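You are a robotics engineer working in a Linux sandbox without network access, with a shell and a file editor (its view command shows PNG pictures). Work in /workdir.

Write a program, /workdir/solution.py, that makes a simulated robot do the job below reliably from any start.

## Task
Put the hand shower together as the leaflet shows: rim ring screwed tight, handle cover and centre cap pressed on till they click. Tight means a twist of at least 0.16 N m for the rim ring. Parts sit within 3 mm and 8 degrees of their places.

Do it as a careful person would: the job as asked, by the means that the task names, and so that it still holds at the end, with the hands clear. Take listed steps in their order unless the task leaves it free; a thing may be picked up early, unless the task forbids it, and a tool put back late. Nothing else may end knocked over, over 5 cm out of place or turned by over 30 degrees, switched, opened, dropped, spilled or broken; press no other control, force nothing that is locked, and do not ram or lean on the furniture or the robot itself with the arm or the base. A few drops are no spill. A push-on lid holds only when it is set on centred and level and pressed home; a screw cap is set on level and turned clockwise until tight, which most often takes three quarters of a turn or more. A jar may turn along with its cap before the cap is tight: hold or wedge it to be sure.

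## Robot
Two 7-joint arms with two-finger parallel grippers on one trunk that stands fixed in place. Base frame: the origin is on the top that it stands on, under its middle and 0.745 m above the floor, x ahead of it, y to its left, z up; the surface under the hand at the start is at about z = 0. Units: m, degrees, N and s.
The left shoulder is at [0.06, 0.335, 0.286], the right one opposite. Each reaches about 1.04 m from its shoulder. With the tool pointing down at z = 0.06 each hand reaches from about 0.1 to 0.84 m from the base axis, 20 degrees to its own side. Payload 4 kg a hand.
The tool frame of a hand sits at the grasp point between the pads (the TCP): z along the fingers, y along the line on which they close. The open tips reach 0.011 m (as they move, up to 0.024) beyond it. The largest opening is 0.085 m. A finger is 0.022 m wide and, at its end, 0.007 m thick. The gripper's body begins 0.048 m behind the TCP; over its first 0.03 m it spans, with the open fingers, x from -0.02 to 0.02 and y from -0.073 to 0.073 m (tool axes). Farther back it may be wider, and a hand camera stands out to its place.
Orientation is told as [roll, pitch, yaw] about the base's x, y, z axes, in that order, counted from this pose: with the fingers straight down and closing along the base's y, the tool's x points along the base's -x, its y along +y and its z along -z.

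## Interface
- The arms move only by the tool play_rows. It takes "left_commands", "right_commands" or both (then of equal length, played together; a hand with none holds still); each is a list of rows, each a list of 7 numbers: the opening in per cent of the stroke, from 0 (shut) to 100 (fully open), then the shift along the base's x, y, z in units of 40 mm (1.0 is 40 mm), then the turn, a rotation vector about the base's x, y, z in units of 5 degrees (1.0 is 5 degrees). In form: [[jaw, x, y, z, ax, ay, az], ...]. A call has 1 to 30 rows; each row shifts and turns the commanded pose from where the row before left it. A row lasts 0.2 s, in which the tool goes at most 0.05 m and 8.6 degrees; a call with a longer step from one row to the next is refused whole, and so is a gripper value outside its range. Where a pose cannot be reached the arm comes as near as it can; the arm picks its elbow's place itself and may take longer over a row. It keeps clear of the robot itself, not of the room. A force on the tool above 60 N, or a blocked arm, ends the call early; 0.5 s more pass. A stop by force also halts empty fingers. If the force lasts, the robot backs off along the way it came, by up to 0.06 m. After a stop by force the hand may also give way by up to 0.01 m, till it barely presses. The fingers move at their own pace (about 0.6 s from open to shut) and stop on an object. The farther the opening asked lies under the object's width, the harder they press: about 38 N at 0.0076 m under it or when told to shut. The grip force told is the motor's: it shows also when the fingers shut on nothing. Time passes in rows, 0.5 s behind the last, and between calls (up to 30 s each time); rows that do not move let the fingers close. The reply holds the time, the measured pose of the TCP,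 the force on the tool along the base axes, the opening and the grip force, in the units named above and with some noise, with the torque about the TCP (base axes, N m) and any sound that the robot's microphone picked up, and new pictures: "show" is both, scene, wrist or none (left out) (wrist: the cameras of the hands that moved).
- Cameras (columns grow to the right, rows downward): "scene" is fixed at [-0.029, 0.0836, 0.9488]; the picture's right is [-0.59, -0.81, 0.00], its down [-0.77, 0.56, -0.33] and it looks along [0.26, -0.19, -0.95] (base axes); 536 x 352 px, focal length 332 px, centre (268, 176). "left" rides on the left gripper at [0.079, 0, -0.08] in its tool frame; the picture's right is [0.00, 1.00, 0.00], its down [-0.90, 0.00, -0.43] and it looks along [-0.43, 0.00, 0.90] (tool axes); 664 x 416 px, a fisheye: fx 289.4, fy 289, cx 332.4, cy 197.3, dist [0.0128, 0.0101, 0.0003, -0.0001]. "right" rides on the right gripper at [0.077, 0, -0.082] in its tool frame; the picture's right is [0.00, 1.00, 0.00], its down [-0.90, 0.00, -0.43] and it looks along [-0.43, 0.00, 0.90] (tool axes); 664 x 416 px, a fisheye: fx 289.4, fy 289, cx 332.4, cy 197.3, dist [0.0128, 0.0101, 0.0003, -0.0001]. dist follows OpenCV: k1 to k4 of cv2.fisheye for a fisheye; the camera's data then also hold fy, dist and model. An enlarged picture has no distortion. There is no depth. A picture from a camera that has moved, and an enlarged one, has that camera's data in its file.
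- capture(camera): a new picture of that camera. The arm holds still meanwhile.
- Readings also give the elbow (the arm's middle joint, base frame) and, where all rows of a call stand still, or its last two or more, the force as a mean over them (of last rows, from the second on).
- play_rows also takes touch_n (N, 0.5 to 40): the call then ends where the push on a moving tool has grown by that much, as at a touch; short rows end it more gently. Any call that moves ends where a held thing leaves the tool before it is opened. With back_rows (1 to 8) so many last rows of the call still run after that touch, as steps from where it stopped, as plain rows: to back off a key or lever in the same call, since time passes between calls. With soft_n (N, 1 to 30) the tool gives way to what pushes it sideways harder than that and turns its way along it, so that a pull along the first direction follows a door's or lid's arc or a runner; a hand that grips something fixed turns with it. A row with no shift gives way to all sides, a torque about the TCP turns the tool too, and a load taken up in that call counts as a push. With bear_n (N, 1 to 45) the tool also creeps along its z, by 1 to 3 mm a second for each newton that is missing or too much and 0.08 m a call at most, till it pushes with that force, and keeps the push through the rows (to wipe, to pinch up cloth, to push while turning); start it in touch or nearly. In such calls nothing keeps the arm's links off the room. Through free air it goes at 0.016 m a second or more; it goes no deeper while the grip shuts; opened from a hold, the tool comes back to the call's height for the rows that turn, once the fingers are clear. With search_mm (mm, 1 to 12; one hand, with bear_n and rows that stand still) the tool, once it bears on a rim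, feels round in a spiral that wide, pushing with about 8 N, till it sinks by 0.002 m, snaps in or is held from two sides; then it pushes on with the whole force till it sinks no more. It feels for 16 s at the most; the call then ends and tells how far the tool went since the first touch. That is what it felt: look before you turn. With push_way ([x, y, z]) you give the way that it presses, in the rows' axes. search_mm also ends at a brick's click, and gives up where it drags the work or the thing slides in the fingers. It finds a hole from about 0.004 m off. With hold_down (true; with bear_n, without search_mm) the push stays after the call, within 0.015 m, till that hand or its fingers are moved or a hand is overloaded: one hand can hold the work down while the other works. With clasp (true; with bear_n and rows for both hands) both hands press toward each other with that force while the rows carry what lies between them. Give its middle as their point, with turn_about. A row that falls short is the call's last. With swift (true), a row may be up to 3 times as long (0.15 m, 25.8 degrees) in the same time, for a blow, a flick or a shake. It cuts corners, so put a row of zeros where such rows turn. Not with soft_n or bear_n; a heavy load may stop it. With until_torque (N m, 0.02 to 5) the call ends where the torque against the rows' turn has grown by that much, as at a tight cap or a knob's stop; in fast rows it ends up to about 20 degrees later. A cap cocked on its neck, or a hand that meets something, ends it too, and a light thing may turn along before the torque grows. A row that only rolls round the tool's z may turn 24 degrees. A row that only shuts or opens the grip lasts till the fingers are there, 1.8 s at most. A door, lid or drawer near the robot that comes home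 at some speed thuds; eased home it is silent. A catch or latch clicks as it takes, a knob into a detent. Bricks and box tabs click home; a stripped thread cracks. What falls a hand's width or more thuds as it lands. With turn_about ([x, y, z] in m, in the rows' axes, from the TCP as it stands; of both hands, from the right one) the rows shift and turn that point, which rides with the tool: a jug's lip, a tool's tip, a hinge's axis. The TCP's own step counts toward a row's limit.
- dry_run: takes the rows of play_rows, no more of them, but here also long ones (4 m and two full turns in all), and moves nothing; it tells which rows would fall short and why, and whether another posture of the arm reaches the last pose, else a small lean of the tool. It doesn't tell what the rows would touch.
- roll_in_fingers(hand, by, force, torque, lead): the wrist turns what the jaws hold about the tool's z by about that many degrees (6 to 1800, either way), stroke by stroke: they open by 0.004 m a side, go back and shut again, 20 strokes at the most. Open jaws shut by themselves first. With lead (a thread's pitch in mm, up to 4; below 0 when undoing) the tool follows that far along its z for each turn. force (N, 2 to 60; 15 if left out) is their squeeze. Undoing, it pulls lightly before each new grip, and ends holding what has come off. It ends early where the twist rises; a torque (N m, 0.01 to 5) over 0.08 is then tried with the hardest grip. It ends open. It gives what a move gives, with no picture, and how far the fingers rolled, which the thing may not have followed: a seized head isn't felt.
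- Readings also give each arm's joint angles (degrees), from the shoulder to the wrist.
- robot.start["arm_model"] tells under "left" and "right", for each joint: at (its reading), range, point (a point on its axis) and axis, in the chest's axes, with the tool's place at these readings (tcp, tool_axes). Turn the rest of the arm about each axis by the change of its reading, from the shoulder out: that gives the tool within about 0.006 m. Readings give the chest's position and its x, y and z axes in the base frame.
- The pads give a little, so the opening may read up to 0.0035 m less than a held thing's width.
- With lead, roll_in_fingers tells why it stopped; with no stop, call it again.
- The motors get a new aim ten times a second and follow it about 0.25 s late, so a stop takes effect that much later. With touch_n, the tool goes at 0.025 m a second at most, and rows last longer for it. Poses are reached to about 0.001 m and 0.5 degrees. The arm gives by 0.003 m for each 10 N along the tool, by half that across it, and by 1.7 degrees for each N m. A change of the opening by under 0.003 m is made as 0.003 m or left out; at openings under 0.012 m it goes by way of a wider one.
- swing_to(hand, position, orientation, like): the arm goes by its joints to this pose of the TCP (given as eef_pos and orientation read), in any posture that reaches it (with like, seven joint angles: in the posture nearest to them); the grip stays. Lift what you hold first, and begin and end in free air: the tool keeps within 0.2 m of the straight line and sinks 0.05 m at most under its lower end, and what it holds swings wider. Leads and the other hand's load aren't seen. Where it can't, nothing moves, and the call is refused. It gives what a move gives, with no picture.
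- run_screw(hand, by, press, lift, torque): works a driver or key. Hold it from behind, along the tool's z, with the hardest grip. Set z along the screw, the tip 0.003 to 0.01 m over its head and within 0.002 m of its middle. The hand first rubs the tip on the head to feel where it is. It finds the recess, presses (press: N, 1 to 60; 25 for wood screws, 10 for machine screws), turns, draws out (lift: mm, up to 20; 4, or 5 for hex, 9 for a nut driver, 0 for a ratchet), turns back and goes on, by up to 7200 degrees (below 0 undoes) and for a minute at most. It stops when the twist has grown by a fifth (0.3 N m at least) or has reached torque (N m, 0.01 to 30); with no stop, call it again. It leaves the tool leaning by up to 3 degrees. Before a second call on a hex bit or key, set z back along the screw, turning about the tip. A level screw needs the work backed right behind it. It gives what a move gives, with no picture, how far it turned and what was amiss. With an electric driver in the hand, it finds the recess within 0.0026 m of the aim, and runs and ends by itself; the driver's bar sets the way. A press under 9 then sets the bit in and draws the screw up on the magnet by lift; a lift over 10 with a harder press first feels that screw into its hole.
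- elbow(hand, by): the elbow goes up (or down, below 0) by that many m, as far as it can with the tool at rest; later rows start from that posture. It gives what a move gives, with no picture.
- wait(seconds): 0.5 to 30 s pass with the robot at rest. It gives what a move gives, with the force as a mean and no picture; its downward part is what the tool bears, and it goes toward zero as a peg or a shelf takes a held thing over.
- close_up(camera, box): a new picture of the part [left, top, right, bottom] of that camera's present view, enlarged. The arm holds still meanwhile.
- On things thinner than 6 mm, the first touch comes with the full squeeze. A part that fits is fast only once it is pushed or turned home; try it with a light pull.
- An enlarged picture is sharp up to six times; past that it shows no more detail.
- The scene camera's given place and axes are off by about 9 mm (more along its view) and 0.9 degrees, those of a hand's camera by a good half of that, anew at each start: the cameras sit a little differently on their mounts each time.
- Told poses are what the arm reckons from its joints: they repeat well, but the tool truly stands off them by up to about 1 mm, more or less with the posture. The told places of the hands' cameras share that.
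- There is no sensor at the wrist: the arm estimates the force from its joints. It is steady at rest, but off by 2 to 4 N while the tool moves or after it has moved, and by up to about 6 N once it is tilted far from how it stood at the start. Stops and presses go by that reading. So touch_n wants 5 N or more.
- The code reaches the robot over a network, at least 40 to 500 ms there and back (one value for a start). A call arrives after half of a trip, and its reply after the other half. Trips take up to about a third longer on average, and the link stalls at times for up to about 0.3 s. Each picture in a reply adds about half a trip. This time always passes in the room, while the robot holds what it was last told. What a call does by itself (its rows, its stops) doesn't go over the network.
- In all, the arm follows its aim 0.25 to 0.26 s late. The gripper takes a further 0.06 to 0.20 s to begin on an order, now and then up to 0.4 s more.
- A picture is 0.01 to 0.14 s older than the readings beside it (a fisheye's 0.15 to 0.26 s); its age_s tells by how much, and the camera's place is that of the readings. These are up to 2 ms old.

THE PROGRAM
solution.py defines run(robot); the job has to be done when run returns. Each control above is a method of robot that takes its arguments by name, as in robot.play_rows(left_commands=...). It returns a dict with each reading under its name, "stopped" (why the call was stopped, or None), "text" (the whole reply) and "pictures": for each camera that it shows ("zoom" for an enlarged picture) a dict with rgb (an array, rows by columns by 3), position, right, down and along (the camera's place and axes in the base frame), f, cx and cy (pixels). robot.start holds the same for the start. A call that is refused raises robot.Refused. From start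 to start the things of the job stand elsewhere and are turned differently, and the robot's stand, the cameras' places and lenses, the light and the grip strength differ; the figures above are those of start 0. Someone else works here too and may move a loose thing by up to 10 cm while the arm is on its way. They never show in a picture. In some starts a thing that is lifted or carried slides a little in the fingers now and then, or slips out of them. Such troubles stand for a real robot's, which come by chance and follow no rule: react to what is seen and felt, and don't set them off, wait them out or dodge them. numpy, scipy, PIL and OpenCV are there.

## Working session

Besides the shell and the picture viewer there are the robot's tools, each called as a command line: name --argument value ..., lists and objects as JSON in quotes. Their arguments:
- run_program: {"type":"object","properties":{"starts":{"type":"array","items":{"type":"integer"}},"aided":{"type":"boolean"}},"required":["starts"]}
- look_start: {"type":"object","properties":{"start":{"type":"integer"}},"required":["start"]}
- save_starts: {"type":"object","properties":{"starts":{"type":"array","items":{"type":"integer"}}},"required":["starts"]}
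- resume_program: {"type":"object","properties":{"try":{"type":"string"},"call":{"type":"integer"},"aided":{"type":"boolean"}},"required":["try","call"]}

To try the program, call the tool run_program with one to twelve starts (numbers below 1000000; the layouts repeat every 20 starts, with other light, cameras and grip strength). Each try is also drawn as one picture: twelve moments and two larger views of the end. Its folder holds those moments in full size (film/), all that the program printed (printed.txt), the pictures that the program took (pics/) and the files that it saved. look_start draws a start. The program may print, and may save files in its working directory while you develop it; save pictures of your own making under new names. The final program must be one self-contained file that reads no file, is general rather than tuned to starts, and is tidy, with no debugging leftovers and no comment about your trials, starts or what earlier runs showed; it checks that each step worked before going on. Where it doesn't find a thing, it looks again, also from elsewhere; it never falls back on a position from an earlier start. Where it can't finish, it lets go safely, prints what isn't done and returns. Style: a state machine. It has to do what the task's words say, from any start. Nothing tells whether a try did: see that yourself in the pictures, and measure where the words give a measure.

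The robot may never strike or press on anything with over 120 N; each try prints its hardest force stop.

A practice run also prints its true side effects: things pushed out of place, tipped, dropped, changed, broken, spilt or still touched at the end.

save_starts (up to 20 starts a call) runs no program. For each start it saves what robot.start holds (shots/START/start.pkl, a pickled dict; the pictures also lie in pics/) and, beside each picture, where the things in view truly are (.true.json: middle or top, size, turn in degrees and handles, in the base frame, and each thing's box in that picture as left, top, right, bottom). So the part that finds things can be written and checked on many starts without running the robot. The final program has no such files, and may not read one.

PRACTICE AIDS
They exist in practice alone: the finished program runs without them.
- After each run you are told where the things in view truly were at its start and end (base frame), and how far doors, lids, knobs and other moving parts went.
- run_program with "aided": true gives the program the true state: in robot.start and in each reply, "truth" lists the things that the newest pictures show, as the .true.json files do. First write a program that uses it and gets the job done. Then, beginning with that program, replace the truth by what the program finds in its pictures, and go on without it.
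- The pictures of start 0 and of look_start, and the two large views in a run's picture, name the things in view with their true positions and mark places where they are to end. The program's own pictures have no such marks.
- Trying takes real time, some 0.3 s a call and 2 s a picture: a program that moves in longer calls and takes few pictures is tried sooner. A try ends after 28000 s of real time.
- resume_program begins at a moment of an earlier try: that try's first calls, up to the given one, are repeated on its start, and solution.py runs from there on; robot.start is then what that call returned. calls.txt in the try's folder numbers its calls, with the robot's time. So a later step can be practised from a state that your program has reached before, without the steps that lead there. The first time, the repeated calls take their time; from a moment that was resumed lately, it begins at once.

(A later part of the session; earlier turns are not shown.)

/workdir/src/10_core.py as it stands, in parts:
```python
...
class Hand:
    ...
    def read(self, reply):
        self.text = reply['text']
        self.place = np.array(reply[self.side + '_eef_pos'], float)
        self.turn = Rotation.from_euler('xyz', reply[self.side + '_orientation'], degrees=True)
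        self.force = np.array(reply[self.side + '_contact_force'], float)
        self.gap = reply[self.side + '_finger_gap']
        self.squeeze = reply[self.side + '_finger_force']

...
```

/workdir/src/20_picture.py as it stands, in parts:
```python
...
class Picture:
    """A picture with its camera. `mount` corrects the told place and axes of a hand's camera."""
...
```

```bash
cd /workdir && cat tab.py && python3 tab.py | head -80; ls shots/0 shots/0/pics; cat shots/0/pics/*scene*.true.json | head -c 2500
```

```text
import json,pickle,numpy as np
rows={}
for i in range(20):
    T={}
    for c in ('scene','left','right'):
        for t in json.load(open(f'shots/{i}/pics/000_{c}.true.json'))['things']: T[t['name']]=t
    b=T['hand shower board']; a=np.radians(b['yaw']); R=np.array([[np.cos(a),np.sin(a)],[-np.sin(a),np.cos(a)]])
    for n,t in T.items():
        if 'yaw' not in t: continue
        p=R@(np.array(t['centre'][:2])-b['centre'][:2])
        rows.setdefault(n,[]).append(f"{i:2d} uv=({p[0]*1000:5.0f},{p[1]*1000:5.0f}) z={t['centre'][2]*1000:3.0f} yaw={(t['yaw']-b['yaw']+180)%360-180:5.0f} tilt={t['tilt']:3d} ft={t['foot_top_z']} xy={t['centre'][:2]}")
for n,r in rows.items():
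    print(n); print('\n'.join(r if n not in('shower body','hand shower board','rim seal','folded pyjama top') else r[:3]))
bead cartridge
 0 uv=(  106, -102) z= 20 yaw= -176 tilt= 11 ft=[0.01, 0.03] xy=[0.158, -0.166]
 1 uv=(  168,   53) z= 20 yaw=  -84 tilt= 11 ft=[0.01, 0.03] xy=[0.524, -0.223]
 2 uv=(  110, -119) z= 20 yaw=   82 tilt= 11 ft=[0.01, 0.03] xy=[0.326, -0.339]
 3 uv=(  268,  -93) z= 21 yaw=   66 tilt=  0 ft=[0.012, 0.029] xy=[0.456, -0.432]
 4 uv=(  190,  -98) z= 21 yaw=   -7 tilt=  0 ft=[0.012, 0.029] xy=[0.433, -0.344]
 5 uv=(  266,  -88) z= 20 yaw= -178 tilt= 11 ft=[0.01, 0.03] xy=[0.494, -0.391]
 6 uv=(   98,   69) z= 21 yaw=  165 tilt=  0 ft=[0.012, 0.029] xy=[0.45, -0.197]
 7 uv=(   81,   64) z= 21 yaw= -178 tilt=  0 ft=[0.012, 0.029] xy=[0.471, -0.153]
 8 uv=(   74, -106) z= 20 yaw=   30 tilt= 11 ft=[0.01, 0.03] xy=[0.345, -0.268]
 9 uv=(  112,  -83) z= 21 yaw=    0 tilt=  0 ft=[0.012, 0.029] xy=[0.389, -0.279]
10 uv=(   45, -123) z= 20 yaw=   72 tilt= 11 ft=[0.01, 0.03] xy=[0.313, -0.26]
11 uv=(  233,   81) z= 21 yaw= -135 tilt=  0 ft=[0.012, 0.029] xy=[0.59, -0.248]
12 uv=(  168,   49) z= 20 yaw=  115 tilt= 11 ft=[0.01, 0.03] xy=[0.309, -0.328]
13 uv=(  223,   90) z= 21 yaw=  -62 tilt= 11 ft=[0.011, 0.031] xy=[0.35, -0.283]
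14 uv=(  250, -110) z= 21 yaw=  -32 tilt=  0 ft=[0.012, 0.029] xy=[0.467, -0.396]
15 uv=(  113,   64) z= 21 yaw= -117 tilt=  0 ft=[0.012, 0.029] xy=[0.493, -0.176]
16 uv=(  215,   65) z= 21 yaw=    0 tilt=  3 ft=[0.012, 0.029] xy=[0.325, -0.275]
17 uv=(  270,  -21) z= 20 yaw= -155 tilt= 11 ft=[0.01, 0.03] xy=[0.544, -0.347]
18 uv=(   24,   83) z= 21 yaw=   30 tilt=  0 ft=[0.012, 0.029] xy=[0.444, -0.099]
19 uv=(  250,  -59) z= 21 yaw=  131 tilt=  0 ft=[0.012, 0.029] xy=[0.503, -0.36]
swirl wheel
 0 uv=( -218, -127) z= 15 yaw=  -75 tilt= 33 ft=[-0.002, 0.033] xy=[0.133, 0.158]
 1 uv=( -260,   36) z= 16 yaw= -150 tilt=  0 ft=[0.012, 0.02] xy=[0.21, 0.067]
 2 uv=( -298,   93) z= 13 yaw= -170 tilt= 25 ft=[-0.001, 0.027] xy=[0.187, 0.099]
 3 uv=( -273,  139) z= 11 yaw=   -3 tilt= 21 ft=[-0.001, 0.024] xy=[0.237, 0.114]
 4 uv=( -289,  127) z= 14 yaw=  -52 tilt= 28 ft=[-0.001, 0.028] xy=[0.253, 0.153]
 5 uv=( -292,   12) z= 15 yaw=  -87 tilt= 34 ft=[-0.001, 0.032] xy=[0.17, 0.074]
 6 uv=( -269,  123) z= 16 yaw=   81 tilt=  0 ft=[0.012, 0.02] xy=[0.229, 0.1]
 7 uv=( -262,   81) z= 16 yaw= -167 tilt=  0 ft=[0.012, 0.02] xy=[0.24, 0.102]
 8 uv=( -267,  127) z= 15 yaw=  133 tilt= 33 ft=[-0.005, 0.036] xy=[0.269, 0.137]
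 9 uv=( -260,  139) z= 11 yaw=   46 tilt= 20 ft=[-0.003, 0.026] xy=[0.282, 0.141]
10 uv=( -281,  107) z= 16 yaw=  -60 tilt=  0 ft=[0.012, 0.02] xy=[0.245, 0.134]
11 uv=( -269,   69) z= 16 yaw=  -66 tilt=  0 ft=[0.012, 0.02] xy=[0.227, 0.098]
12 uv=(    3, -128) z= 15 yaw= -118 tilt= 32 ft=[-0.004, 0.034] xy=[0.132, -0.163]
13 uv=( -237,   98) z= 16 yaw=   65 tilt=  0 ft=[0.012, 0.02] xy=[0.358, 0.177]
14 uv=( -280,   30) z= 16 yaw=   97 tilt=  0 ft=[0.012, 0.02] xy=[0.191, 0.078]
15 uv=( -262,  129) z= 14 yaw=  159 tilt= 28 ft=[-0.004, 0.031] xy=[0.274, 0.136]
16 uv=( -279,   74) z= 16 yaw=  -26 tilt=  0 ft=[0.012, 0.02] xy=[0.334, 0.219]
17 uv=( -301,  -38) z= 12 yaw=  -58 tilt= 22 ft=[-0.003, 0.027] xy=[0.128, 0.045]
18 uv=( -269,   88) z= 16 yaw= -155 tilt=  0 ft=[0.012, 0.02] xy=[0.24, 0.112]
19 uv=( -280,   65) z= 16 yaw=   21 tilt=  0 ft=[0.012, 0.02] xy=[0.216, 0.103]
spreader plate
 0 uv=(    7,   53) z= 16 yaw=   68 tilt=  0 ft=[0.012, 0.02] xy=[0.313, -0.067]
 1 uv=(   12, -124) z= 16 yaw= -176 tilt=  0 ft=[0.012, 0.02] xy=[0.289, -0.238]
 2 uv=( -121, -118) z= 16 yaw= -180 tilt=  0 ft=[0.012, 0.02] xy=[0.163, -0.175]
 3 uv=( -136,   71) z= 16 yaw=  -51 tilt=  0 ft=[0.012, 0.02] xy=[0.286, -0.03]
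 4 uv=( -105,  -34) z= 16 yaw=   72 tilt=  0 ft=[0.012, 0.02] xy=[0.27, -0.091]
 5 uv=( -114,  -62) z= 16 yaw=  136 tilt=  0 ft=[0.012, 0.02] xy=[0.244, -0.104]
 6 uv=(  -54,   74) z= 16 yaw=  -76 tilt=  0 ft=[0.012, 0.02] xy=[0.346, -0.087]
 7 uv=( -141, -108) z= 16 yaw= -162 tilt=  0 ft=[0.012, 0.02] xy=[0.192, -0.118]
 8 uv=( -129,   31) z= 16 yaw=  155 tilt=  0 ft=[0.012, 0.02] xy=[0.299, -0.028]
 9 uv=(   13,   93) z= 16 yaw=   -1 tilt=  0 ft=[0.012, 0.02] xy=[0.443, -0.084]
10 uv=( -136,   34) z= 16 yaw= -118 tilt=  0 ft=[0.012, 0.02] xy=[0.296, -0.021]
11 uv=(  -37, -124) z= 16 yaw=  122 tilt=  0 ft=[0.012, 0.02] xy=[0.254, -0.203]
12 uv=( -148,   -6) z= 16 yaw=  -29 tilt=  0 ft=[0.012, 0.02] xy=[0.254, -0.012]
13 uv=(   10,  -99) z= 16 yaw= -107 tilt=  0 ft=[0.012, 0.02] xy=[0.161, -0.07]
14 uv=(  130,   68) z= 16 yaw= -155 tilt=  0 ft=[0.012, 0.02] xy=[0.508, -0.185]
15 uv=( -143,  -99) z= 16 yaw=  118 tilt=  0 ft=[0.012, 0.02] xy=[0.197, -0.11]
16 uv=(   93, -108) z= 16 yaw=   49 tilt=  0 ft=[0.012, 0.02] xy=[0.152, -0.153]
17 uv=(  -68,   58) z= 16 yaw= -157 tilt=  0 ft=[0.012, 0.02] xy=[0.361, -0.052]
18 uv=( -158, -112) z= 16 yaw=  -87 tilt=  0 ft=[0.012, 0.02] xy=[0.177, -0.108]
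19 uv=(  -21,  -93) z= 16 yaw=  -93 tilt=  0 ft=[0.012, 0.02] xy=[0.287, -0.192]
nozzle plate
 0 uv=( -153, -114) z= 18 yaw=   99 tilt=  0 ft=[0.012, 0.024] xy=[0.146, 0.093]
 1 uv=( -141,   78) z= 18 yaw=  -15 tilt=  0 ft=[0.012, 0.024] xy=[0.323, 0.013]
 2 uv=( -146,   31) z= 18 yaw=  145 tilt=  0 ft=[0.012, 0.024] xy=[0.251, -0.052]
 3 uv=(  -63, -115) z= 18 yaw=  123 tilt=  0 ft=[0.012, 0.024] xy=[0.206, -0.214]
 4 uv=( -155,   57) z= 18 yaw=  -22 tilt=  0 ft=[0.012, 0.024] xy=[0.299, 0.009]
 5 uv=(  -71,   64) z= 18 yaw=  -19 tilt=  0 ft=[0.012, 0.024] xy=[0.363, -0.045]
 6 uv=( -106,  -83) z= 18 yaw=  -19 tilt=  0 ft=[0.012, 0.024] xy=[0.198, -0.161]
 7 uv=(   39, -107) z= 18 yaw=   -3 tilt=  0 ft=[0.012, 0.024] xy=[0.32, -0.244]
 8 uv=(  -41,   68) z= 18 yaw= -161 tilt=  0 ft=[0.012, 0.024] xy=[0.387, -0.064]
 9 uv=( -115,   35) z= 18 yaw= -111 tilt=  0 ft=[0.012, 0.024] xy=[0.312, -0.035]
10 uv=(   27,   64) z= 18 yaw=  153 tilt=  0 ft=[0.012, 0.024] xy=[0.432, -0.115]
11 uv=(  -41,   88) z= 18 yaw= -112 tilt=  0 ft=[0.012, 0.024] xy=[0.401, -0.05]
12 uv=(  -97,   91) z= 18 yaw=  151 tilt=  0 ft=[0.012, 0.024] xy=[0.351, -0.063]
13 uv=(   29,   70) z= 18 yaw= -111 tilt=  0 ft=[0.012, 0.024] xy=[0.33, -0.089]
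14 uv=(  -18,   46) z= 18 yaw=  -89 tilt=  0 ft=[0.012, 0.024] xy=[0.388, -0.096]
15 uv=(  -66,   57) z= 18 yaw=   58 tilt=  0 ft=[0.012, 0.024] xy=[0.361, -0.054]
shots/0:
pics
start.pkl

shots/0/pics:
000_left.json
000_left.png
000_left.true.json
000_right.json
000_right.png
000_right.true.json
000_scene.json
000_scene.png
000_scene.true.json
{"time_s": 0.0, "things": [{"name": "bead cartridge", "centre": [0.158, -0.166, 0.02], "size": [0.079, 0.017, 0.017], "yaw": 94.0, "tilt": 11, "foot_top_z": [0.01, 0.03], "box": [282, 174, 306, 195]}, {"name": "swirl wheel", "centre": [0.133, 0.158, 0.015], "size": [0.045, 0.045, 0.008], "yaw": -165.0, "tilt": 33, "foot_top_z": [-0.002, 0.033], "box": [196, 249, 213, 266]}, {"name": "spreader plate", "centre": [0.313, -0.067, 0.016], "size": [0.045, 0.045, 0.008], "yaw": -22.0, "tilt": 0, "foot_top_z": [0.012, 0.02], "box": [229, 155, 244, 171]}, {"name": "nozzle plate", "centre": [0.146, 0.093, 0.018], "size": [0.045, 0.045, 0.012], "yaw": 9.0, "tilt": 0, "foot_top_z": [0.012, 0.024], "box": [213, 231, 230, 248]}, {"name": "rim seal", "centre": [0.215, 0.165, 0.022], "size": [0.059, 0.059, 0.004], "yaw": -90.0, "tilt": 0, "foot_top_z": [0.02, 0.024], "box": [175, 223, 197, 245]}, {"name": "handle cover", "centre": [0.26, -0.25, 0.019], "size": [0.081, 0.026, 0.014], "yaw": 142.0, "tilt": 0, "foot_top_z": [0.012, 0.026], "box": [291, 131, 300, 157]}, {"name": "rim ring", "centre": [0.151, 0.008, 0.019], "size": [0.059, 0.059, 0.013], "yaw": -88.0, "tilt": 0, "foot_top_z": [0.012, 0.025], "box": [235, 210, 257, 232]}, {"name": "centre cap", "centre": [0.174, -0.232, 0.018], "size": [0.018, 0.018, 0.012], "yaw": 179.0, "tilt": 0, "foot_top_z": [0.012, 0.024], "box": [305, 165, 312, 172]}, {"name": "hand shower leaflet", "centre": [0.506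, -0.041, 0.133], "size": [0.42, 0.193, 0.265], "yaw": -90.0, "tilt": 0, "foot_top_z": [0.0, 0.265], "box": [104, 20, 267, 182]}, {"name": "blue pyjama top", "centre": [0.464, -0.46, 0.039], "corners": [[0.608, -0.366, 0.014], [0.314, -0.368, 0.016], [0.32, -0.581, 0.002], [0.608, -0.58, 0.002]], "top_z": 0.056, "own_corners": [[0.32, -0.581, 0.002], [0.608, -0.58, 0.002], [0.534, -0.481, 0.047], [0.396, -0.476, 0.047]], "lies_open": 0.43, "neck": [0.465, -0.56, 0.047], "box": [261, 25, 363, 112]}, {"name": "folded pyjama top", "centre": [0.464, -0.472, 0.01], "size": [0.189, 0.229, 0.021], "yaw": -91.0, "tilt": 0, "foot_top_z": [0.0, 0.021]}, {"name": "hand shower board", "centre": [0.26, -0.06, 0.015], "size": [0.58, 0.25, 0.029], "yaw": -90.0, "tilt": 0, "foot_top_z": [0.0, 0.029], "box": [138, 100, 347, 273]}, {"name": "shower body", "centre": [0.24, -0.092, 0.033], "size": [0.193, 0.059, 0.042], "yaw": -90.0, "tilt": 0, "foot_top_z": [0.012, 0.054], "box": [227, 156, 286, 199]}]}
```

View /workdir/runs/026_start32/film.png

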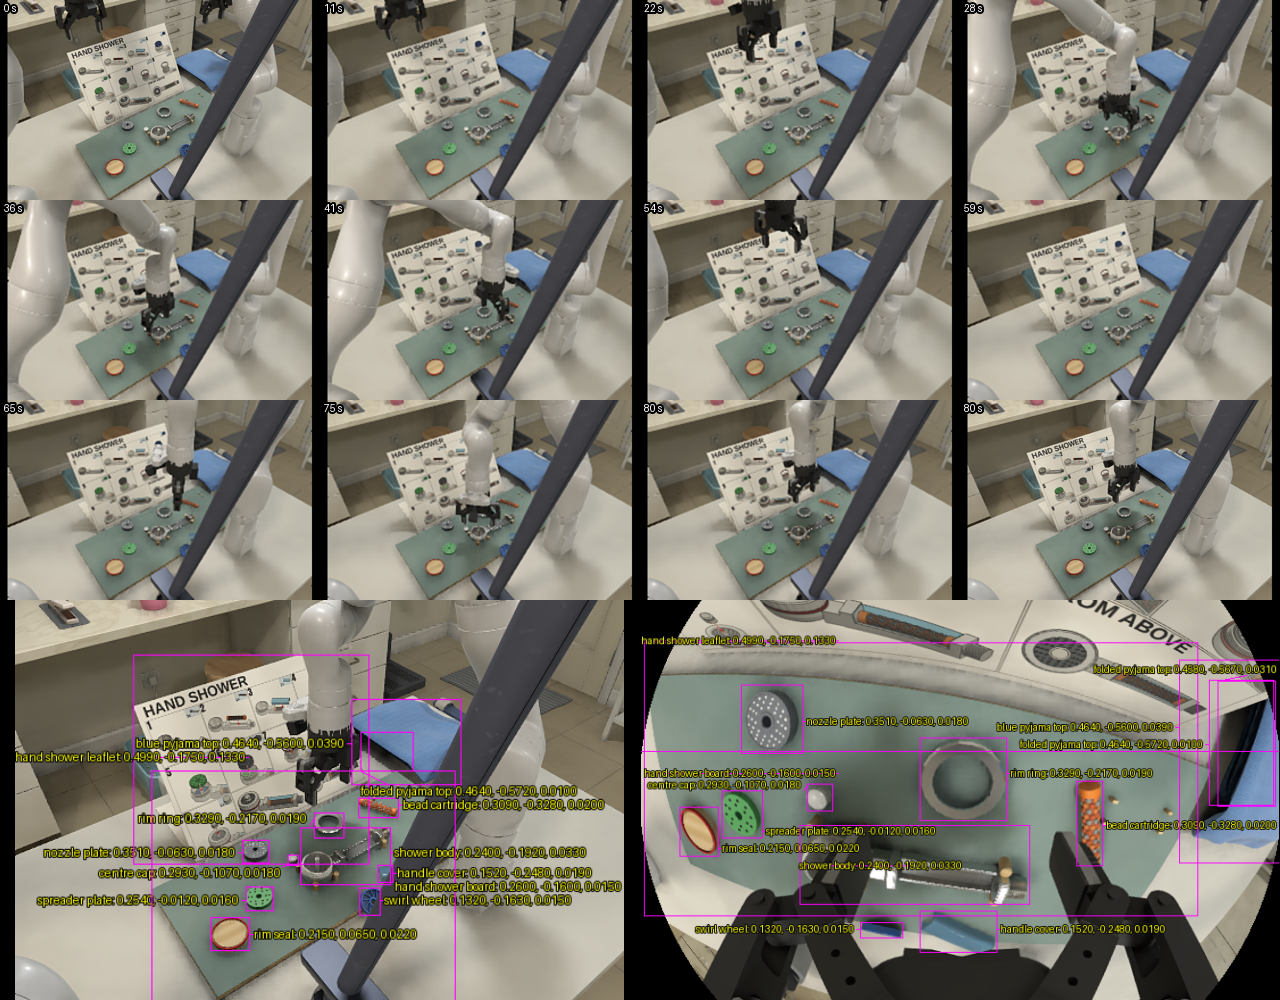

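```bash
cd /workdir && python3 tab.py | tail -n +80; cat runs/026_start32/calls.txt | head -40 | tr '\n' ';'; ls runs/026_start32/film runs/026_start32/pics | head -60
```

```text
15 uv=(  -66,   57) z= 18 yaw=   58 tilt=  0 ft=[0.012, 0.024] xy=[0.361, -0.054]
16 uv=( -141, -117) z= 18 yaw= -137 tilt=  0 ft=[0.012, 0.024] xy=[0.143, 0.081]
17 uv=( -139,   64) z= 18 yaw=    0 tilt=  0 ft=[0.012, 0.024] xy=[0.315, 0.003]
18 uv=( -107,   71) z= 18 yaw=  -63 tilt=  0 ft=[0.012, 0.024] xy=[0.342, -0.015]
19 uv=( -122,   76) z= 18 yaw= -112 tilt=  0 ft=[0.012, 0.024] xy=[0.335, -0.001]
rim seal
 0 uv=( -225,  -45) z= 22 yaw=    0 tilt=  0 ft=[0.02, 0.024] xy=[0.215, 0.165]
 1 uv=( -226,  -45) z= 22 yaw=    0 tilt=  0 ft=[0.02, 0.024] xy=[0.177, -0.014]
 2 uv=( -226,  -45) z= 22 yaw=    0 tilt=  0 ft=[0.02, 0.024] xy=[0.141, -0.049]
handle cover
 0 uv=(  190,   -0) z= 19 yaw= -128 tilt=  0 ft=[0.012, 0.026] xy=[0.26, -0.25]
 1 uv=(  241,   19) z= 19 yaw=  -96 tilt=  0 ft=[0.012, 0.026] xy=[0.552, -0.299]
 2 uv=(  192,  -59) z= 19 yaw=   86 tilt=  0 ft=[0.012, 0.026] xy=[0.426, -0.355]
 3 uv=(  -28,   57) z= 19 yaw=  148 tilt=  0 ft=[0.012, 0.026] xy=[0.352, -0.117]
 4 uv=(  235,   50) z= 19 yaw=  171 tilt=  0 ft=[0.012, 0.026] xy=[0.57, -0.272]
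 5 uv=(  227,   -1) z= 19 yaw=  -61 tilt=  0 ft=[0.012, 0.026] xy=[0.528, -0.302]
 6 uv=(  210,   39) z= 19 yaw=  -59 tilt=  0 ft=[0.012, 0.026] xy=[0.508, -0.298]
 7 uv=(  195,  -99) z= 19 yaw=  133 tilt=  0 ft=[0.012, 0.026] xy=[0.436, -0.349]
 8 uv=(   95,   88) z= 19 yaw=   73 tilt=  0 ft=[0.012, 0.026] xy=[0.498, -0.146]
 9 uv=(  248,   78) z= 19 yaw= -138 tilt=  0 ft=[0.012, 0.026] xy=[0.599, -0.261]
10 uv=(  -33, -122) z= 19 yaw=   73 tilt=  0 ft=[0.012, 0.026] xy=[0.259, -0.204]
11 uv=(  264,   -4) z= 19 yaw= -170 tilt=  0 ft=[0.012, 0.026] xy=[0.552, -0.33]
12 uv=(   88, -108) z= 19 yaw=  153 tilt=  0 ft=[0.012, 0.026] xy=[0.152, -0.248]
13 uv=( -122, -100) z= 19 yaw=  125 tilt=  0 ft=[0.012, 0.026] xy=[0.16, 0.062]
14 uv=(  -85, -124) z= 19 yaw=  -96 tilt=  0 ft=[0.012, 0.026] xy=[0.22, -0.169]
15 uv=(  269,  -78) z= 19 yaw=  175 tilt=  0 ft=[0.012, 0.026] xy=[0.503, -0.387]
16 uv=(  273,  -62) z= 19 yaw=   22 tilt=  0 ft=[0.012, 0.026] xy=[0.198, -0.333]
17 uv=(   14, -106) z= 19 yaw=  132 tilt=  0 ft=[0.012, 0.026] xy=[0.303, -0.226]
18 uv=(  274,   -6) z= 19 yaw= -163 tilt=  0 ft=[0.012, 0.026] xy=[0.558, -0.339]
19 uv=(  173,  -22) z= 19 yaw=  117 tilt=  0 ft=[0.012, 0.026] xy=[0.475, -0.279]
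rim ring
 0 uv=(  -68, -109) z= 19 yaw=    2 tilt=  0 ft=[0.012, 0.025] xy=[0.151, 0.008]
 1 uv=(  118, -110) z= 19 yaw=  124 tilt=  0 ft=[0.012, 0.025] xy=[0.374, -0.303]
 2 uv=(  -59,   76) z= 19 yaw=  166 tilt=  0 ft=[0.012, 0.025] xy=[0.344, -0.081]
 3 uv=(  142,   67) z= 19 yaw=  -21 tilt=  0 ft=[0.012, 0.025] xy=[0.48, -0.23]
 4 uv=(   53, -107) z= 19 yaw=  120 tilt=  0 ft=[0.012, 0.025] xy=[0.33, -0.254]
 5 uv=(  149, -125) z= 19 yaw=  173 tilt=  0 ft=[0.012, 0.025] xy=[0.385, -0.335]
 6 uv=(  169, -110) z= 19 yaw=  117 tilt=  0 ft=[0.012, 0.025] xy=[0.374, -0.374]
 7 uv=( -112,   72) z= 19 yaw=  -23 tilt=  0 ft=[0.012, 0.025] xy=[0.34, -0.011]
 8 uv=(  214,   62) z= 19 yaw= -167 tilt=  0 ft=[0.012, 0.025] xy=[0.563, -0.248]
 9 uv=( -134,  -76) z= 19 yaw= -107 tilt=  0 ft=[0.012, 0.025] xy=[0.22, -0.1]
10 uv=(  163, -103) z= 19 yaw=  115 tilt=  0 ft=[0.012, 0.025] xy=[0.411, -0.329]
11 uv=(  205,  -83) z= 19 yaw=   50 tilt=  0 ft=[0.012, 0.025] xy=[0.454, -0.345]
12 uv=(   57,   69) z= 19 yaw=  -54 tilt=  0 ft=[0.012, 0.025] xy=[0.329, -0.217]
13 uv=(  105,   70) z= 19 yaw=    0 tilt=  0 ft=[0.012, 0.025] xy=[0.33, -0.165]
14 uv=(   78, -100) z= 19 yaw= -168 tilt=  0 ft=[0.012, 0.025] xy=[0.352, -0.267]
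15 uv=(   66, -124) z= 19 yaw= -167 tilt=  0 ft=[0.012, 0.025] xy=[0.327, -0.276]
16 uv=(   86,   76) z= 19 yaw=  137 tilt=  0 ft=[0.012, 0.025] xy=[0.336, -0.146]
17 uv=(  175, -122) z= 19 yaw=  -40 tilt=  0 ft=[0.012, 0.025] xy=[0.406, -0.351]
18 uv=(  108,  -97) z= 19 yaw=   98 tilt=  0 ft=[0.012, 0.025] xy=[0.376, -0.286]
19 uv=(    0,   92) z= 19 yaw=   78 tilt=  0 ft=[0.012, 0.025] xy=[0.433, -0.076]
centre cap
 0 uv=(  172,  -86) z= 18 yaw=  -91 tilt=  0 ft=[0.012, 0.024] xy=[0.174, -0.232]
 1 uv=(  104,   70) z= 18 yaw=   47 tilt=  0 ft=[0.012, 0.024] xy=[0.491, -0.166]
 2 uv=(  130,   74) z= 18 yaw= -160 tilt=  0 ft=[0.012, 0.024] xy=[0.476, -0.217]
 3 uv=(  210,   56) z= 18 yaw=   30 tilt=  0 ft=[0.012, 0.024] xy=[0.52, -0.286]
 4 uv=(   -4,   42) z= 18 yaw=   52 tilt=  0 ft=[0.012, 0.024] xy=[0.395, -0.108]
 5 uv=(  117,   74) z= 18 yaw= -105 tilt=  0 ft=[0.012, 0.024] xy=[0.503, -0.171]
 6 uv=(    9, -100) z= 18 yaw=  101 tilt=  0 ft=[0.012, 0.024] xy=[0.268, -0.254]
 7 uv=(  -46, -110) z= 18 yaw= -152 tilt=  0 ft=[0.012, 0.024] xy=[0.258, -0.186]
 8 uv=(  185,  -93) z= 18 yaw=   35 tilt=  0 ft=[0.012, 0.024] xy=[0.433, -0.337]
 9 uv=(  -34,   92) z= 18 yaw=  105 tilt=  0 ft=[0.012, 0.024] xy=[0.409, -0.052]
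10 uv=(  100, -122) z= 18 yaw= -159 tilt=  0 ft=[0.012, 0.024] xy=[0.353, -0.298]
11 uv=(   51,  -89) z= 18 yaw=   29 tilt=  0 ft=[0.012, 0.024] xy=[0.341, -0.24]
12 uv=(  -53,   33) z= 18 yaw=   70 tilt=  0 ft=[0.012, 0.024] xy=[0.293, -0.107]
13 uv=(  232,  -77) z= 18 yaw=   17 tilt=  0 ft=[0.012, 0.024] xy=[0.183, -0.292]
14 uv=( -122,    6) z= 18 yaw=   39 tilt=  0 ft=[0.012, 0.024] xy=[0.286, -0.05]
15 uv=(  282,  -16) z= 18 yaw=   33 tilt=  0 ft=[0.012, 0.024] xy=[0.556, -0.352]
16 uv=(   -4,   88) z= 18 yaw=  151 tilt=  0 ft=[0.012, 0.024] xy=[0.348, -0.056]
17 uv=(  112,   35) z= 18 yaw= -120 tilt=  0 ft=[0.012, 0.024] xy=[0.472, -0.195]
18 uv=(  118,   63) z= 18 yaw=  -61 tilt=  0 ft=[0.012, 0.024] xy=[0.496, -0.18]
19 uv=(  284,   23) z= 18 yaw=  109 tilt=  0 ft=[0.012, 0.024] xy=[0.585, -0.325]
hand shower leaflet
 0 uv=(  -19,  246) z=133 yaw=    0 tilt=  0 ft=[0.0, 0.265] xy=[0.506, -0.041]
 1 uv=(  -17,  246) z=133 yaw=   -2 tilt=  0 ft=[0.0, 0.265] xy=[0.53, 0.044]
 2 uv=(   18,  250) z=133 yaw=   -1 tilt=  0 ft=[0.0, 0.265] xy=[0.522, -0.013]
 3 uv=(   12,  254) z=133 yaw=   -1 tilt=  0 ft=[0.0, 0.265] xy=[0.52, -0.006]
 4 uv=(    0,  257) z=133 yaw=    0 tilt=  0 ft=[0.0, 0.265] xy=[0.55, 0.041]
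 5 uv=(  -19,  248) z=133 yaw=   -2 tilt=  0 ft=[0.0, 0.265] xy=[0.53, 0.048]
 6 uv=(    8,  252) z=133 yaw=   -1 tilt=  0 ft=[0.0, 0.265] xy=[0.516, -0.004]
 7 uv=(   11,  242) z=133 yaw=    0 tilt=  0 ft=[0.0, 0.265] xy=[0.547, 0.022]
 8 uv=(    0,  249) z=133 yaw=    0 tilt=  0 ft=[0.0, 0.265] xy=[0.544, 0.035]
 9 uv=(   -1,  252) z=133 yaw=    0 tilt=  0 ft=[0.0, 0.265] xy=[0.546, 0.038]
10 uv=(   -1,  247) z=133 yaw=    2 tilt=  0 ft=[0.0, 0.265] xy=[0.542, 0.035]
11 uv=(  -25,  240) z=133 yaw=   -1 tilt=  0 ft=[0.0, 0.265] xy=[0.52, 0.046]
12 uv=(   15,  239) z=133 yaw=    0 tilt=  0 ft=[0.0, 0.265] xy=[0.499, -0.175]
13 uv=(    0,  250) z=133 yaw=    0 tilt=  0 ft=[0.0, 0.265] xy=[0.51, -0.06]
14 uv=(  -11,  239) z=133 yaw=    0 tilt=  0 ft=[0.0, 0.265] xy=[0.529, 0.036]
15 uv=(   17,  250) z=133 yaw=    1 tilt=  0 ft=[0.0, 0.265] xy=[0.557, 0.024]
16 uv=(   15,  245) z=133 yaw=   -1 tilt=  0 ft=[0.0, 0.265] xy=[0.505, -0.075]
17 uv=(  -21,  241) z=133 yaw=    0 tilt=  0 ft=[0.0, 0.265] xy=[0.524, 0.044]
18 uv=(    0,  249) z=133 yaw=    0 tilt=  0 ft=[0.0, 0.265] xy=[0.544, 0.035]
19 uv=(   -9,  248) z=133 yaw=    1 tilt=  0 ft=[0.0, 0.265] xy=[0.537, 0.041]
folded pyjama top
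 0 uv=(  412,  204) z= 10 yaw=   -1 tilt=  0 ft=[0.0, 0.021] xy=[0.464, -0.472]
 3 uv=(  412,  204) z= 10 yaw=   -1 tilt=  0 ft=[0.0, 0.021] xy=[0.768, -0.324]
12 uv=(  412,  204) z= 10 yaw=   -1 tilt=  0 ft=[0.0, 0.021] xy=[0.464, -0.572]
hand shower board
 0 uv=(    0,    0) z= 15 yaw=    0 tilt=  0 ft=[0.0, 0.029] xy=[0.26, -0.06]
 1 uv=(    0,    0) z= 15 yaw=    0 tilt=  0 ft=[0.0, 0.029] xy=[0.368, -0.142]
 2 uv=(    0,    0) z= 15 yaw=    0 tilt=  0 ft=[0.0, 0.029] xy=[0.332, -0.177]
shower body
 0 uv=(   32,  -20) z= 33 yaw=    0 tilt=  0 ft=[0.012, 0.054] xy=[0.24, -0.092]
 1 uv=(   31,  -20) z= 33 yaw=    0 tilt=  0 ft=[0.012, 0.054] xy=[0.376, -0.178]
 2 uv=(   33,  -20) z= 33 yaw=    0 tilt=  0 ft=[0.012, 0.054] xy=[0.341, -0.214]
1 0.8 s play_rows;2 2.1 s play_rows;3 2.8 s play_rows;4 10.5 s swing_to;5 22.3 s swing_to;6 22.3 s capture;7 23.7 s play_rows;8 23.8 s capture;9 23.9 s close_up;10 24.0 s close_up;11 26.4 s play_rows;12 26.4 s close_up;13 27.8 s play_rows;14 27.9 s close_up;15 30.7 s play_rows;16 30.7 s close_up;17 35.8 s play_rows;18 35.8 s close_up;19 36.8 s play_rows;20 36.9 s close_up;21 38.0 s play_rows;22 38.1 s close_up;23 41.1 s play_rows;24 41.1 s close_up;25 42.5 s play_rows;26 42.6 s close_up;27 44.0 s play_rows;28 44.0 s close_up;29 46.8 s play_rows;30 46.9 s close_up;31 48.2 s play_rows;32 48.2 s close_up;33 49.8 s play_rows;34 49.9 s close_up;35 51.5 s play_rows;36 51.5 s close_up;37 53.6 s play_rows;38 58.9 s swing_to;39 63.7 s swing_to;40 65.4 s play_rows;runs/026_start32/film:
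00_0s.png
01_11s.png
02_22s.png
03_28s.png
04_36s.png
05_41s.png
06_54s.png
07_59s.png
08_65s.png
09_75s.png
10_80s.png
11_80s.png

runs/026_start32/pics:
000_left.json
000_left.png
000_right.json
000_right.png
000_scene.json
000_scene.png
008_left.json
008_left.png
010_left.json
010_left.png
011_zoom.json
011_zoom.png
012_zoom.json
012_zoom.png
014_zoom.json
014_zoom.png
017_zoom.json
017_zoom.png
019_zoom.json
019_zoom.png
022_zoom.json
022_zoom.png
024_zoom.json
024_zoom.png
026_zoom.json
026_zoom.png
029_zoom.json
029_zoom.png
031_zoom.json
031_zoom.png
033_zoom.json
033_zoom.png
036_zoom.json
036_zoom.png
038_zoom.json
038_zoom.png
040_zoom.json
040_zoom.png
042_zoom.json
042_zoom.png
050_zoom.json
050_zoom.png
052_zoom.json
052_zoom.png
054_zoom.json
```

```bash
cd /workdir && cat mont.py && cat > ds.py <<'E'
import json,glob,cv2,numpy as np,importlib.util,sys
exec(open('/workdir/src/10_core.py').read()); exec(open('/workdir/src/20_picture.py').read())
DIRS=[d for d in sorted(glob.glob('/workdir/runs/02[56]_start*')) if not d.endswith('32')]
def load(d):
    J=json.load(open(d+'/log.json')); out=[]
    for i,e in enumerate(J['log']):
        ax=np.array(e['axes'])
        p=Picture(dict(rgb=cv2.imread(f'{d}/d{i:02d}.png')[...,::-1].copy(),f=e['f'],fy=e['fy'],cx=e['cx'],cy=e['cy'],dist=e['dist'],model='fisheye' if e['dist'] else 'pin',position=e['place'],right=ax[:,0],down=ax[:,1],along=ax[:,2]))
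        p.tag=e['tag']; p.side=e['side']; p.tcp=np.array(e['tcp']); p.turn=Rotation.from_quat(e['turn']); p.file=f'{d}/d{i:02d}.png'
        out.append(p)
    return out,J['truth']
def sheet(ims,cols,size,name):
    ims=[cv2.resize(np.ascontiguousarray(i),size,interpolation=cv2.INTER_AREA) for i in ims]
    while len(ims)%cols: ims.append(np.zeros_like(ims[0]))
    cv2.imwrite(f'/workdir/v/{name}.png',np.vstack([np.hstack(ims[i:i+cols]) for i in range(0,len(ims),cols)])[...,::-1])
E
python3 - <<'E'
from ds import *
ims=[]
for d in DIRS:
    P,T=load(d); print(d[-2:],[(p.tag[:7],p.side[0],p.rgb.shape[:2]) for p in P][:6])
    ims.append(P[0].rgb)
sheet(ims,3,(560,351),'a')
E
```

```text
import sys,cv2,numpy as np
def mont(files,out,cols=3,size=520,flip=True):
    ims=[]
    for f in files:
        i=cv2.imread(f) if isinstance(f,str) else f
        if flip: i=i[::-1,::-1]
        s=size/max(i.shape[:2]); i=cv2.resize(i,None,fx=s,fy=s,interpolation=cv2.INTER_AREA if s<1 else cv2.INTER_CUBIC)
        i=np.ascontiguousarray(i)
        if isinstance(f,str): cv2.putText(i,f.split('/')[-1][:-4],(4,14),0,0.45,(0,255,255),1)
        ims.append(i)
    h=max(i.shape[0] for i in ims); w=max(i.shape[1] for i in ims)
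    ims=[cv2.copyMakeBorder(i,0,h-i.shape[0],0,w-i.shape[1],0) for i in ims]
    while len(ims)%cols: ims.append(np.zeros_like(ims[0]))
    cv2.imwrite(out,np.vstack([np.hstack(ims[r:r+cols]) for r in range(0,len(ims),cols)]))
if __name__=='__main__':
    mont(sys.argv[4:],'/workdir/v/'+sys.argv[1]+'.png',int(sys.argv[2]),int(sys.argv[3]))
20 [('lookout', 'l', (416, 664)), ('over', 'l', (416, 664)), ('survey', 'l', (664, 664)), ('survey', 'l', (664, 664)), ('survey', 'l', (664, 664)), ('cup', 'l', (664, 664))]
21 [('lookout', 'l', (416, 664)), ('over', 'l', (416, 664)), ('survey', 'l', (664, 664)), ('survey', 'l', (664, 664)), ('survey', 'l', (664, 664)), ('cup', 'l', (664, 664))]
22 [('lookout', 'l', (416, 664)), ('over', 'l', (416, 664)), ('survey', 'l', (664, 664)), ('survey', 'l', (664, 664)), ('cup', 'l', (664, 664)), ('cup', 'l', (664, 664))]
23 [('lookout', 'l', (416, 664)), ('over', 'l', (416, 664)), ('survey', 'l', (664, 664)), ('survey', 'l', (664, 664)), ('cup', 'l', (664, 664)), ('cup', 'l', (664, 664))]
24 [('lookout', 'l', (416, 664)), ('over', 'l', (416, 664)), ('survey', 'l', (664, 664)), ('survey', 'l', (664, 664)), ('cup', 'l', (664, 664)), ('cup', 'l', (664, 664))]
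25 [('lookout', 'l', (416, 664)), ('over', 'l', (416, 664)), ('survey', 'l', (664, 664)), ('survey', 'l', (664, 664)), ('cup', 'l', (664, 664)), ('cup', 'l', (664, 664))]
28 [('lookout', 'l', (416, 664)), ('over', 'l', (416, 664)), ('survey', 'l', (664, 664)), ('survey', 'l', (664, 664)), ('cup', 'l', (664, 664)), ('cup', 'l', (664, 664))]
33 [('lookout', 'l', (416, 664)), ('over', 'l', (416, 664)), ('survey', 'l', (664, 664)), ('survey', 'l', (664, 664)), ('cup', 'l', (664, 664)), ('cup', 'l', (664, 664))]
36 [('lookout', 'l', (416, 664)), ('over', 'l', (416, 664)), ('survey', 'l', (664, 664)), ('survey', 'l', (664, 664)), ('cup', 'l', (664, 664)), ('cup', 'l', (664, 664))]
```

View /workdir/v/a.png

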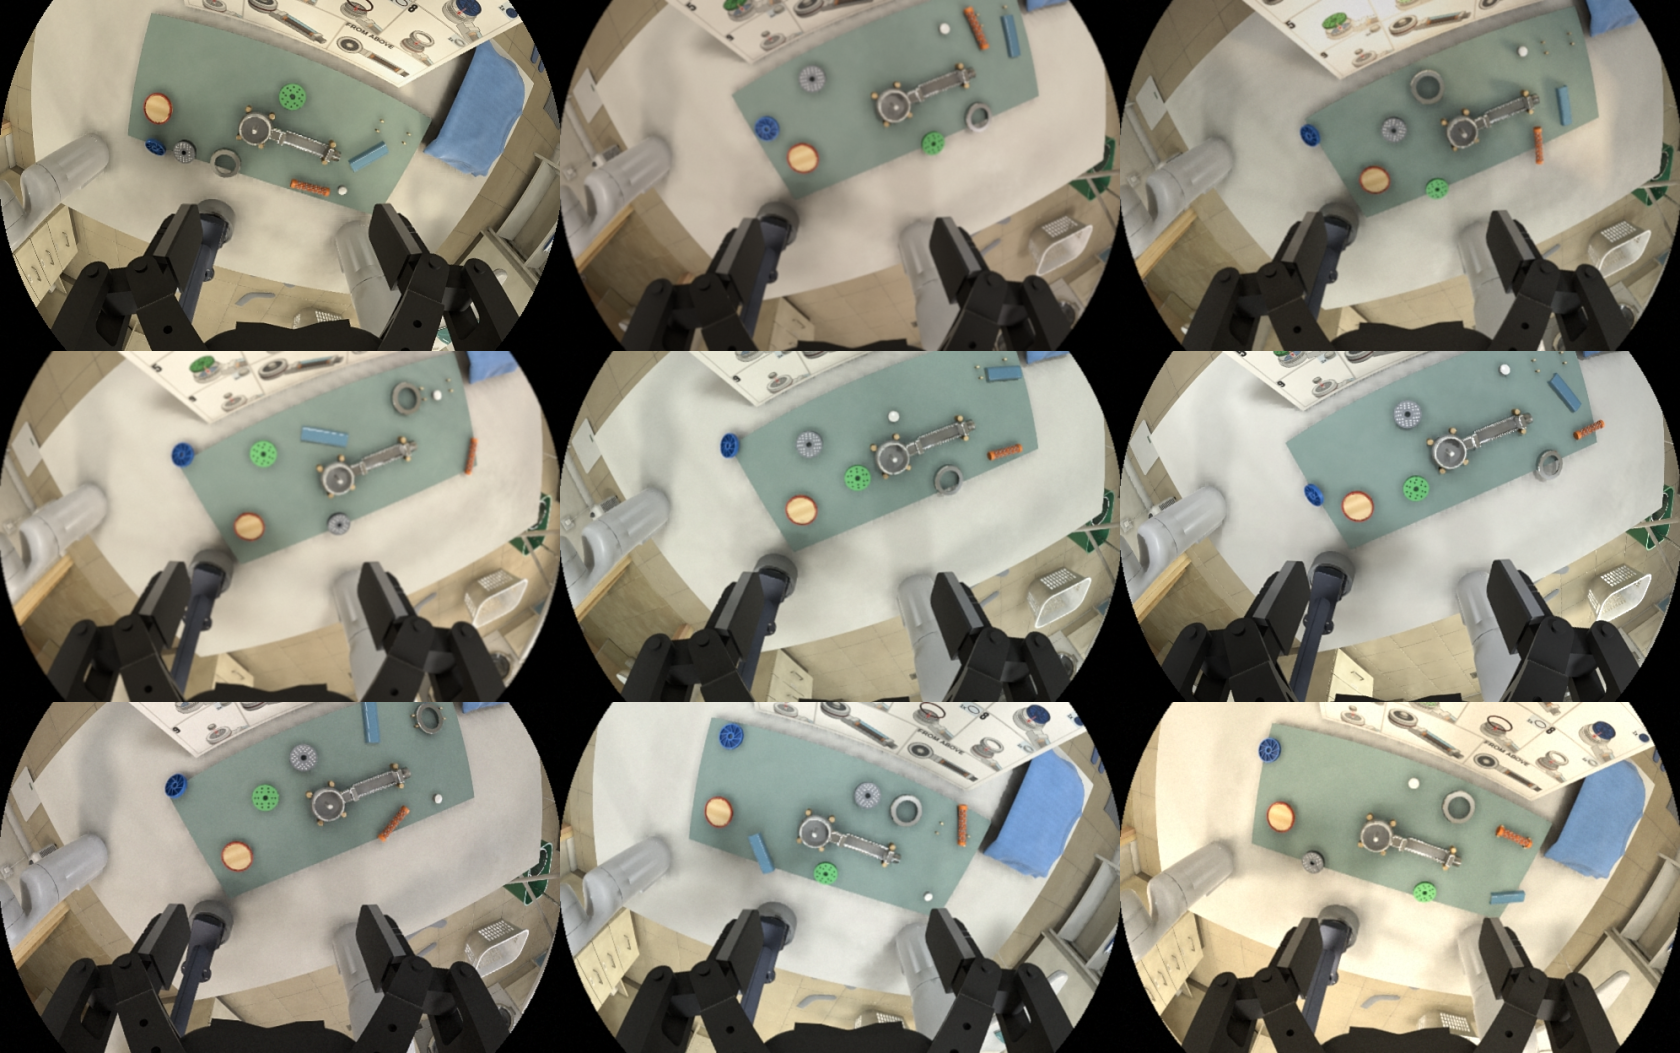

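```bash
cd /workdir && python3 - <<'E'
from ds import *
names=['bead cartridge','handle cover','swirl wheel','spreader plate','nozzle plate','rim seal','rim ring','centre cap']
ims=[]
for d in [DIRS[i] for i in (0,2,4,6,8)]:
    P,T=load(d)
    for n in names:
        p=[p for p in P if p.tag==n]
        ims.append(p[0].rgb if p else np.zeros((10,10,3),np.uint8))
sheet(ims,8,(240,240),'a')
E
```

```text
(no output)
```

View /workdir/v/a.png

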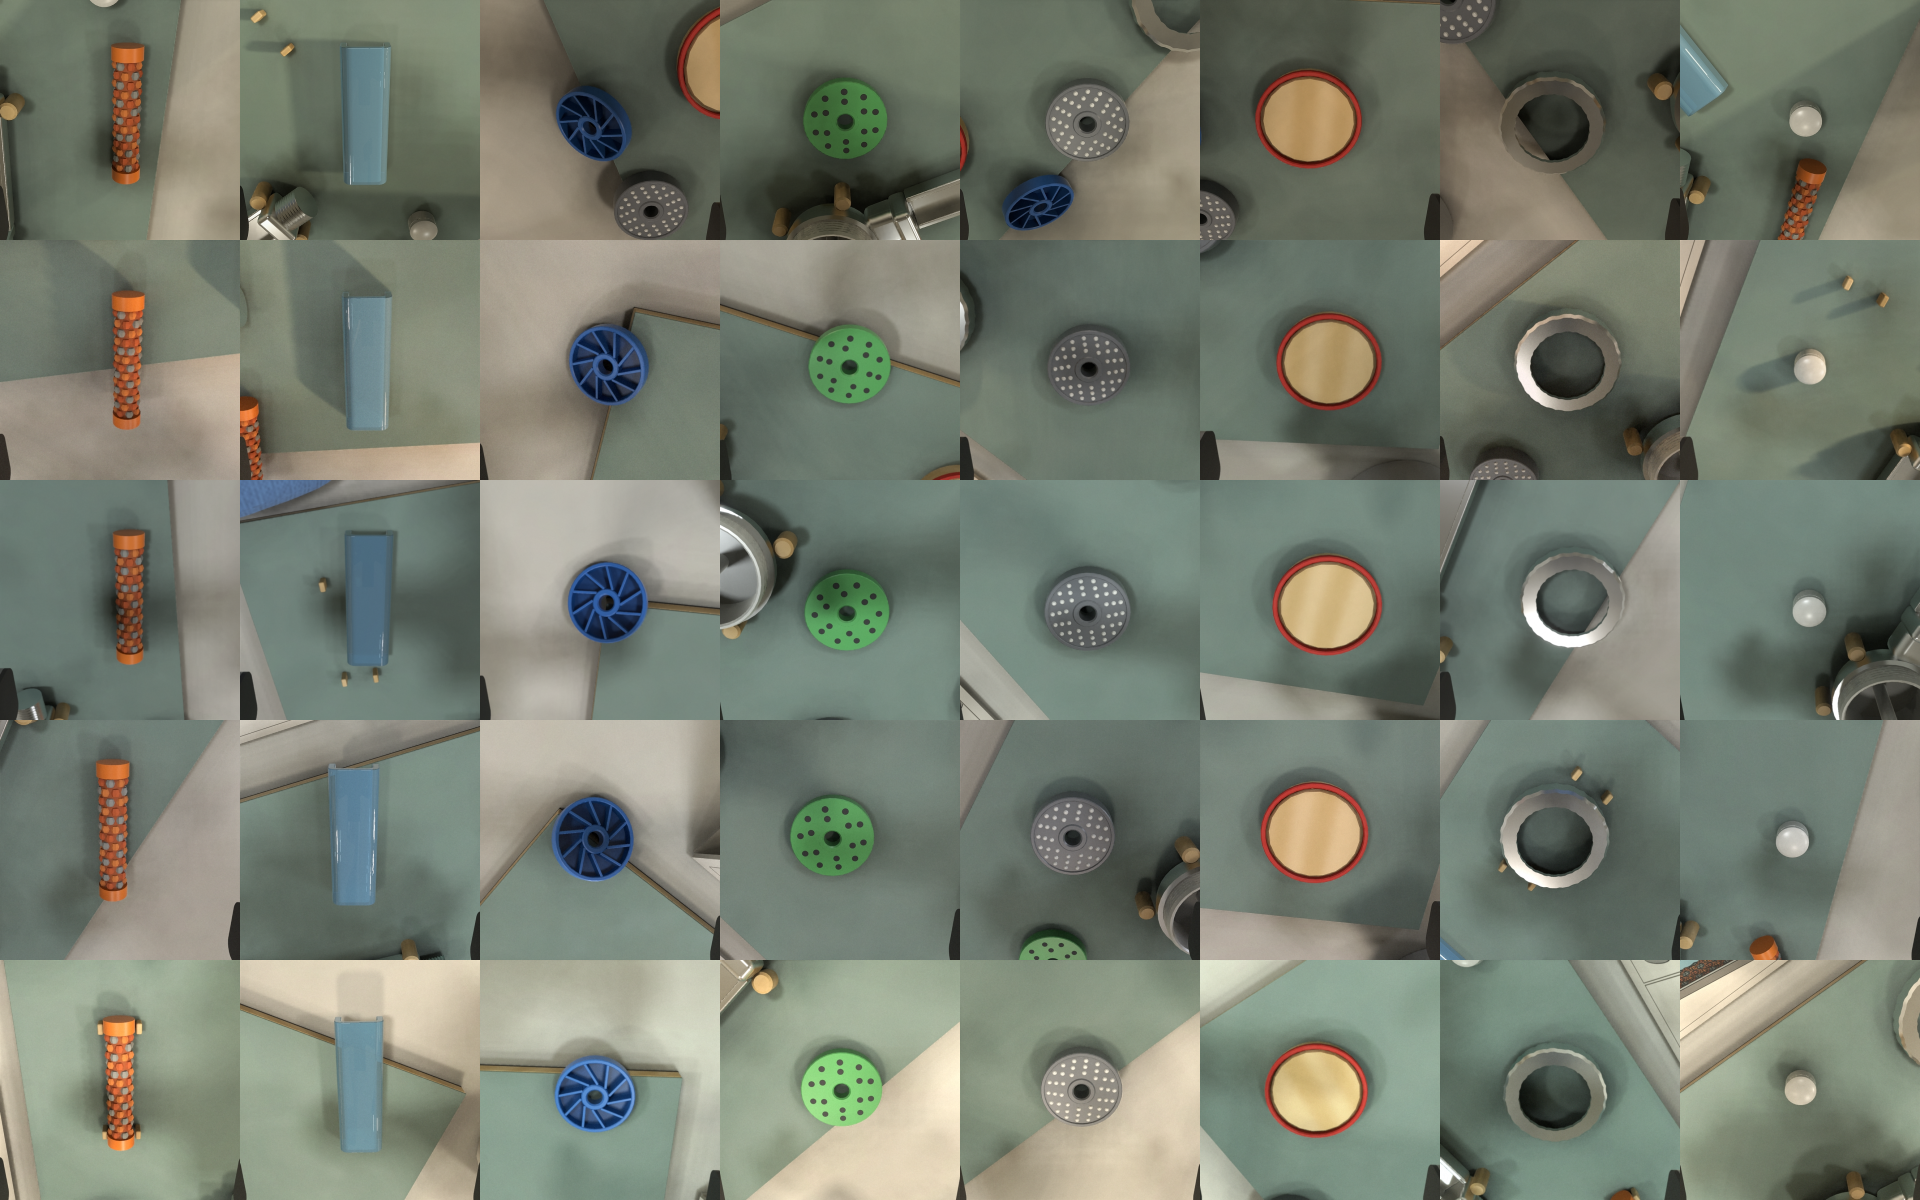

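```bash
cd /workdir && python3 - <<'E'
from ds import *
ims=[]
for d in [DIRS[i] for i in (2,5,8)]:
    P,T=load(d)
    c=[p for p in P if p.tag=='cup']
    ims+= [c[i].rgb[::-1,::-1] for i in (0,1,2,4)]
sheet(ims,4,(440,440),'a')
E
```

```text
(no output)
```

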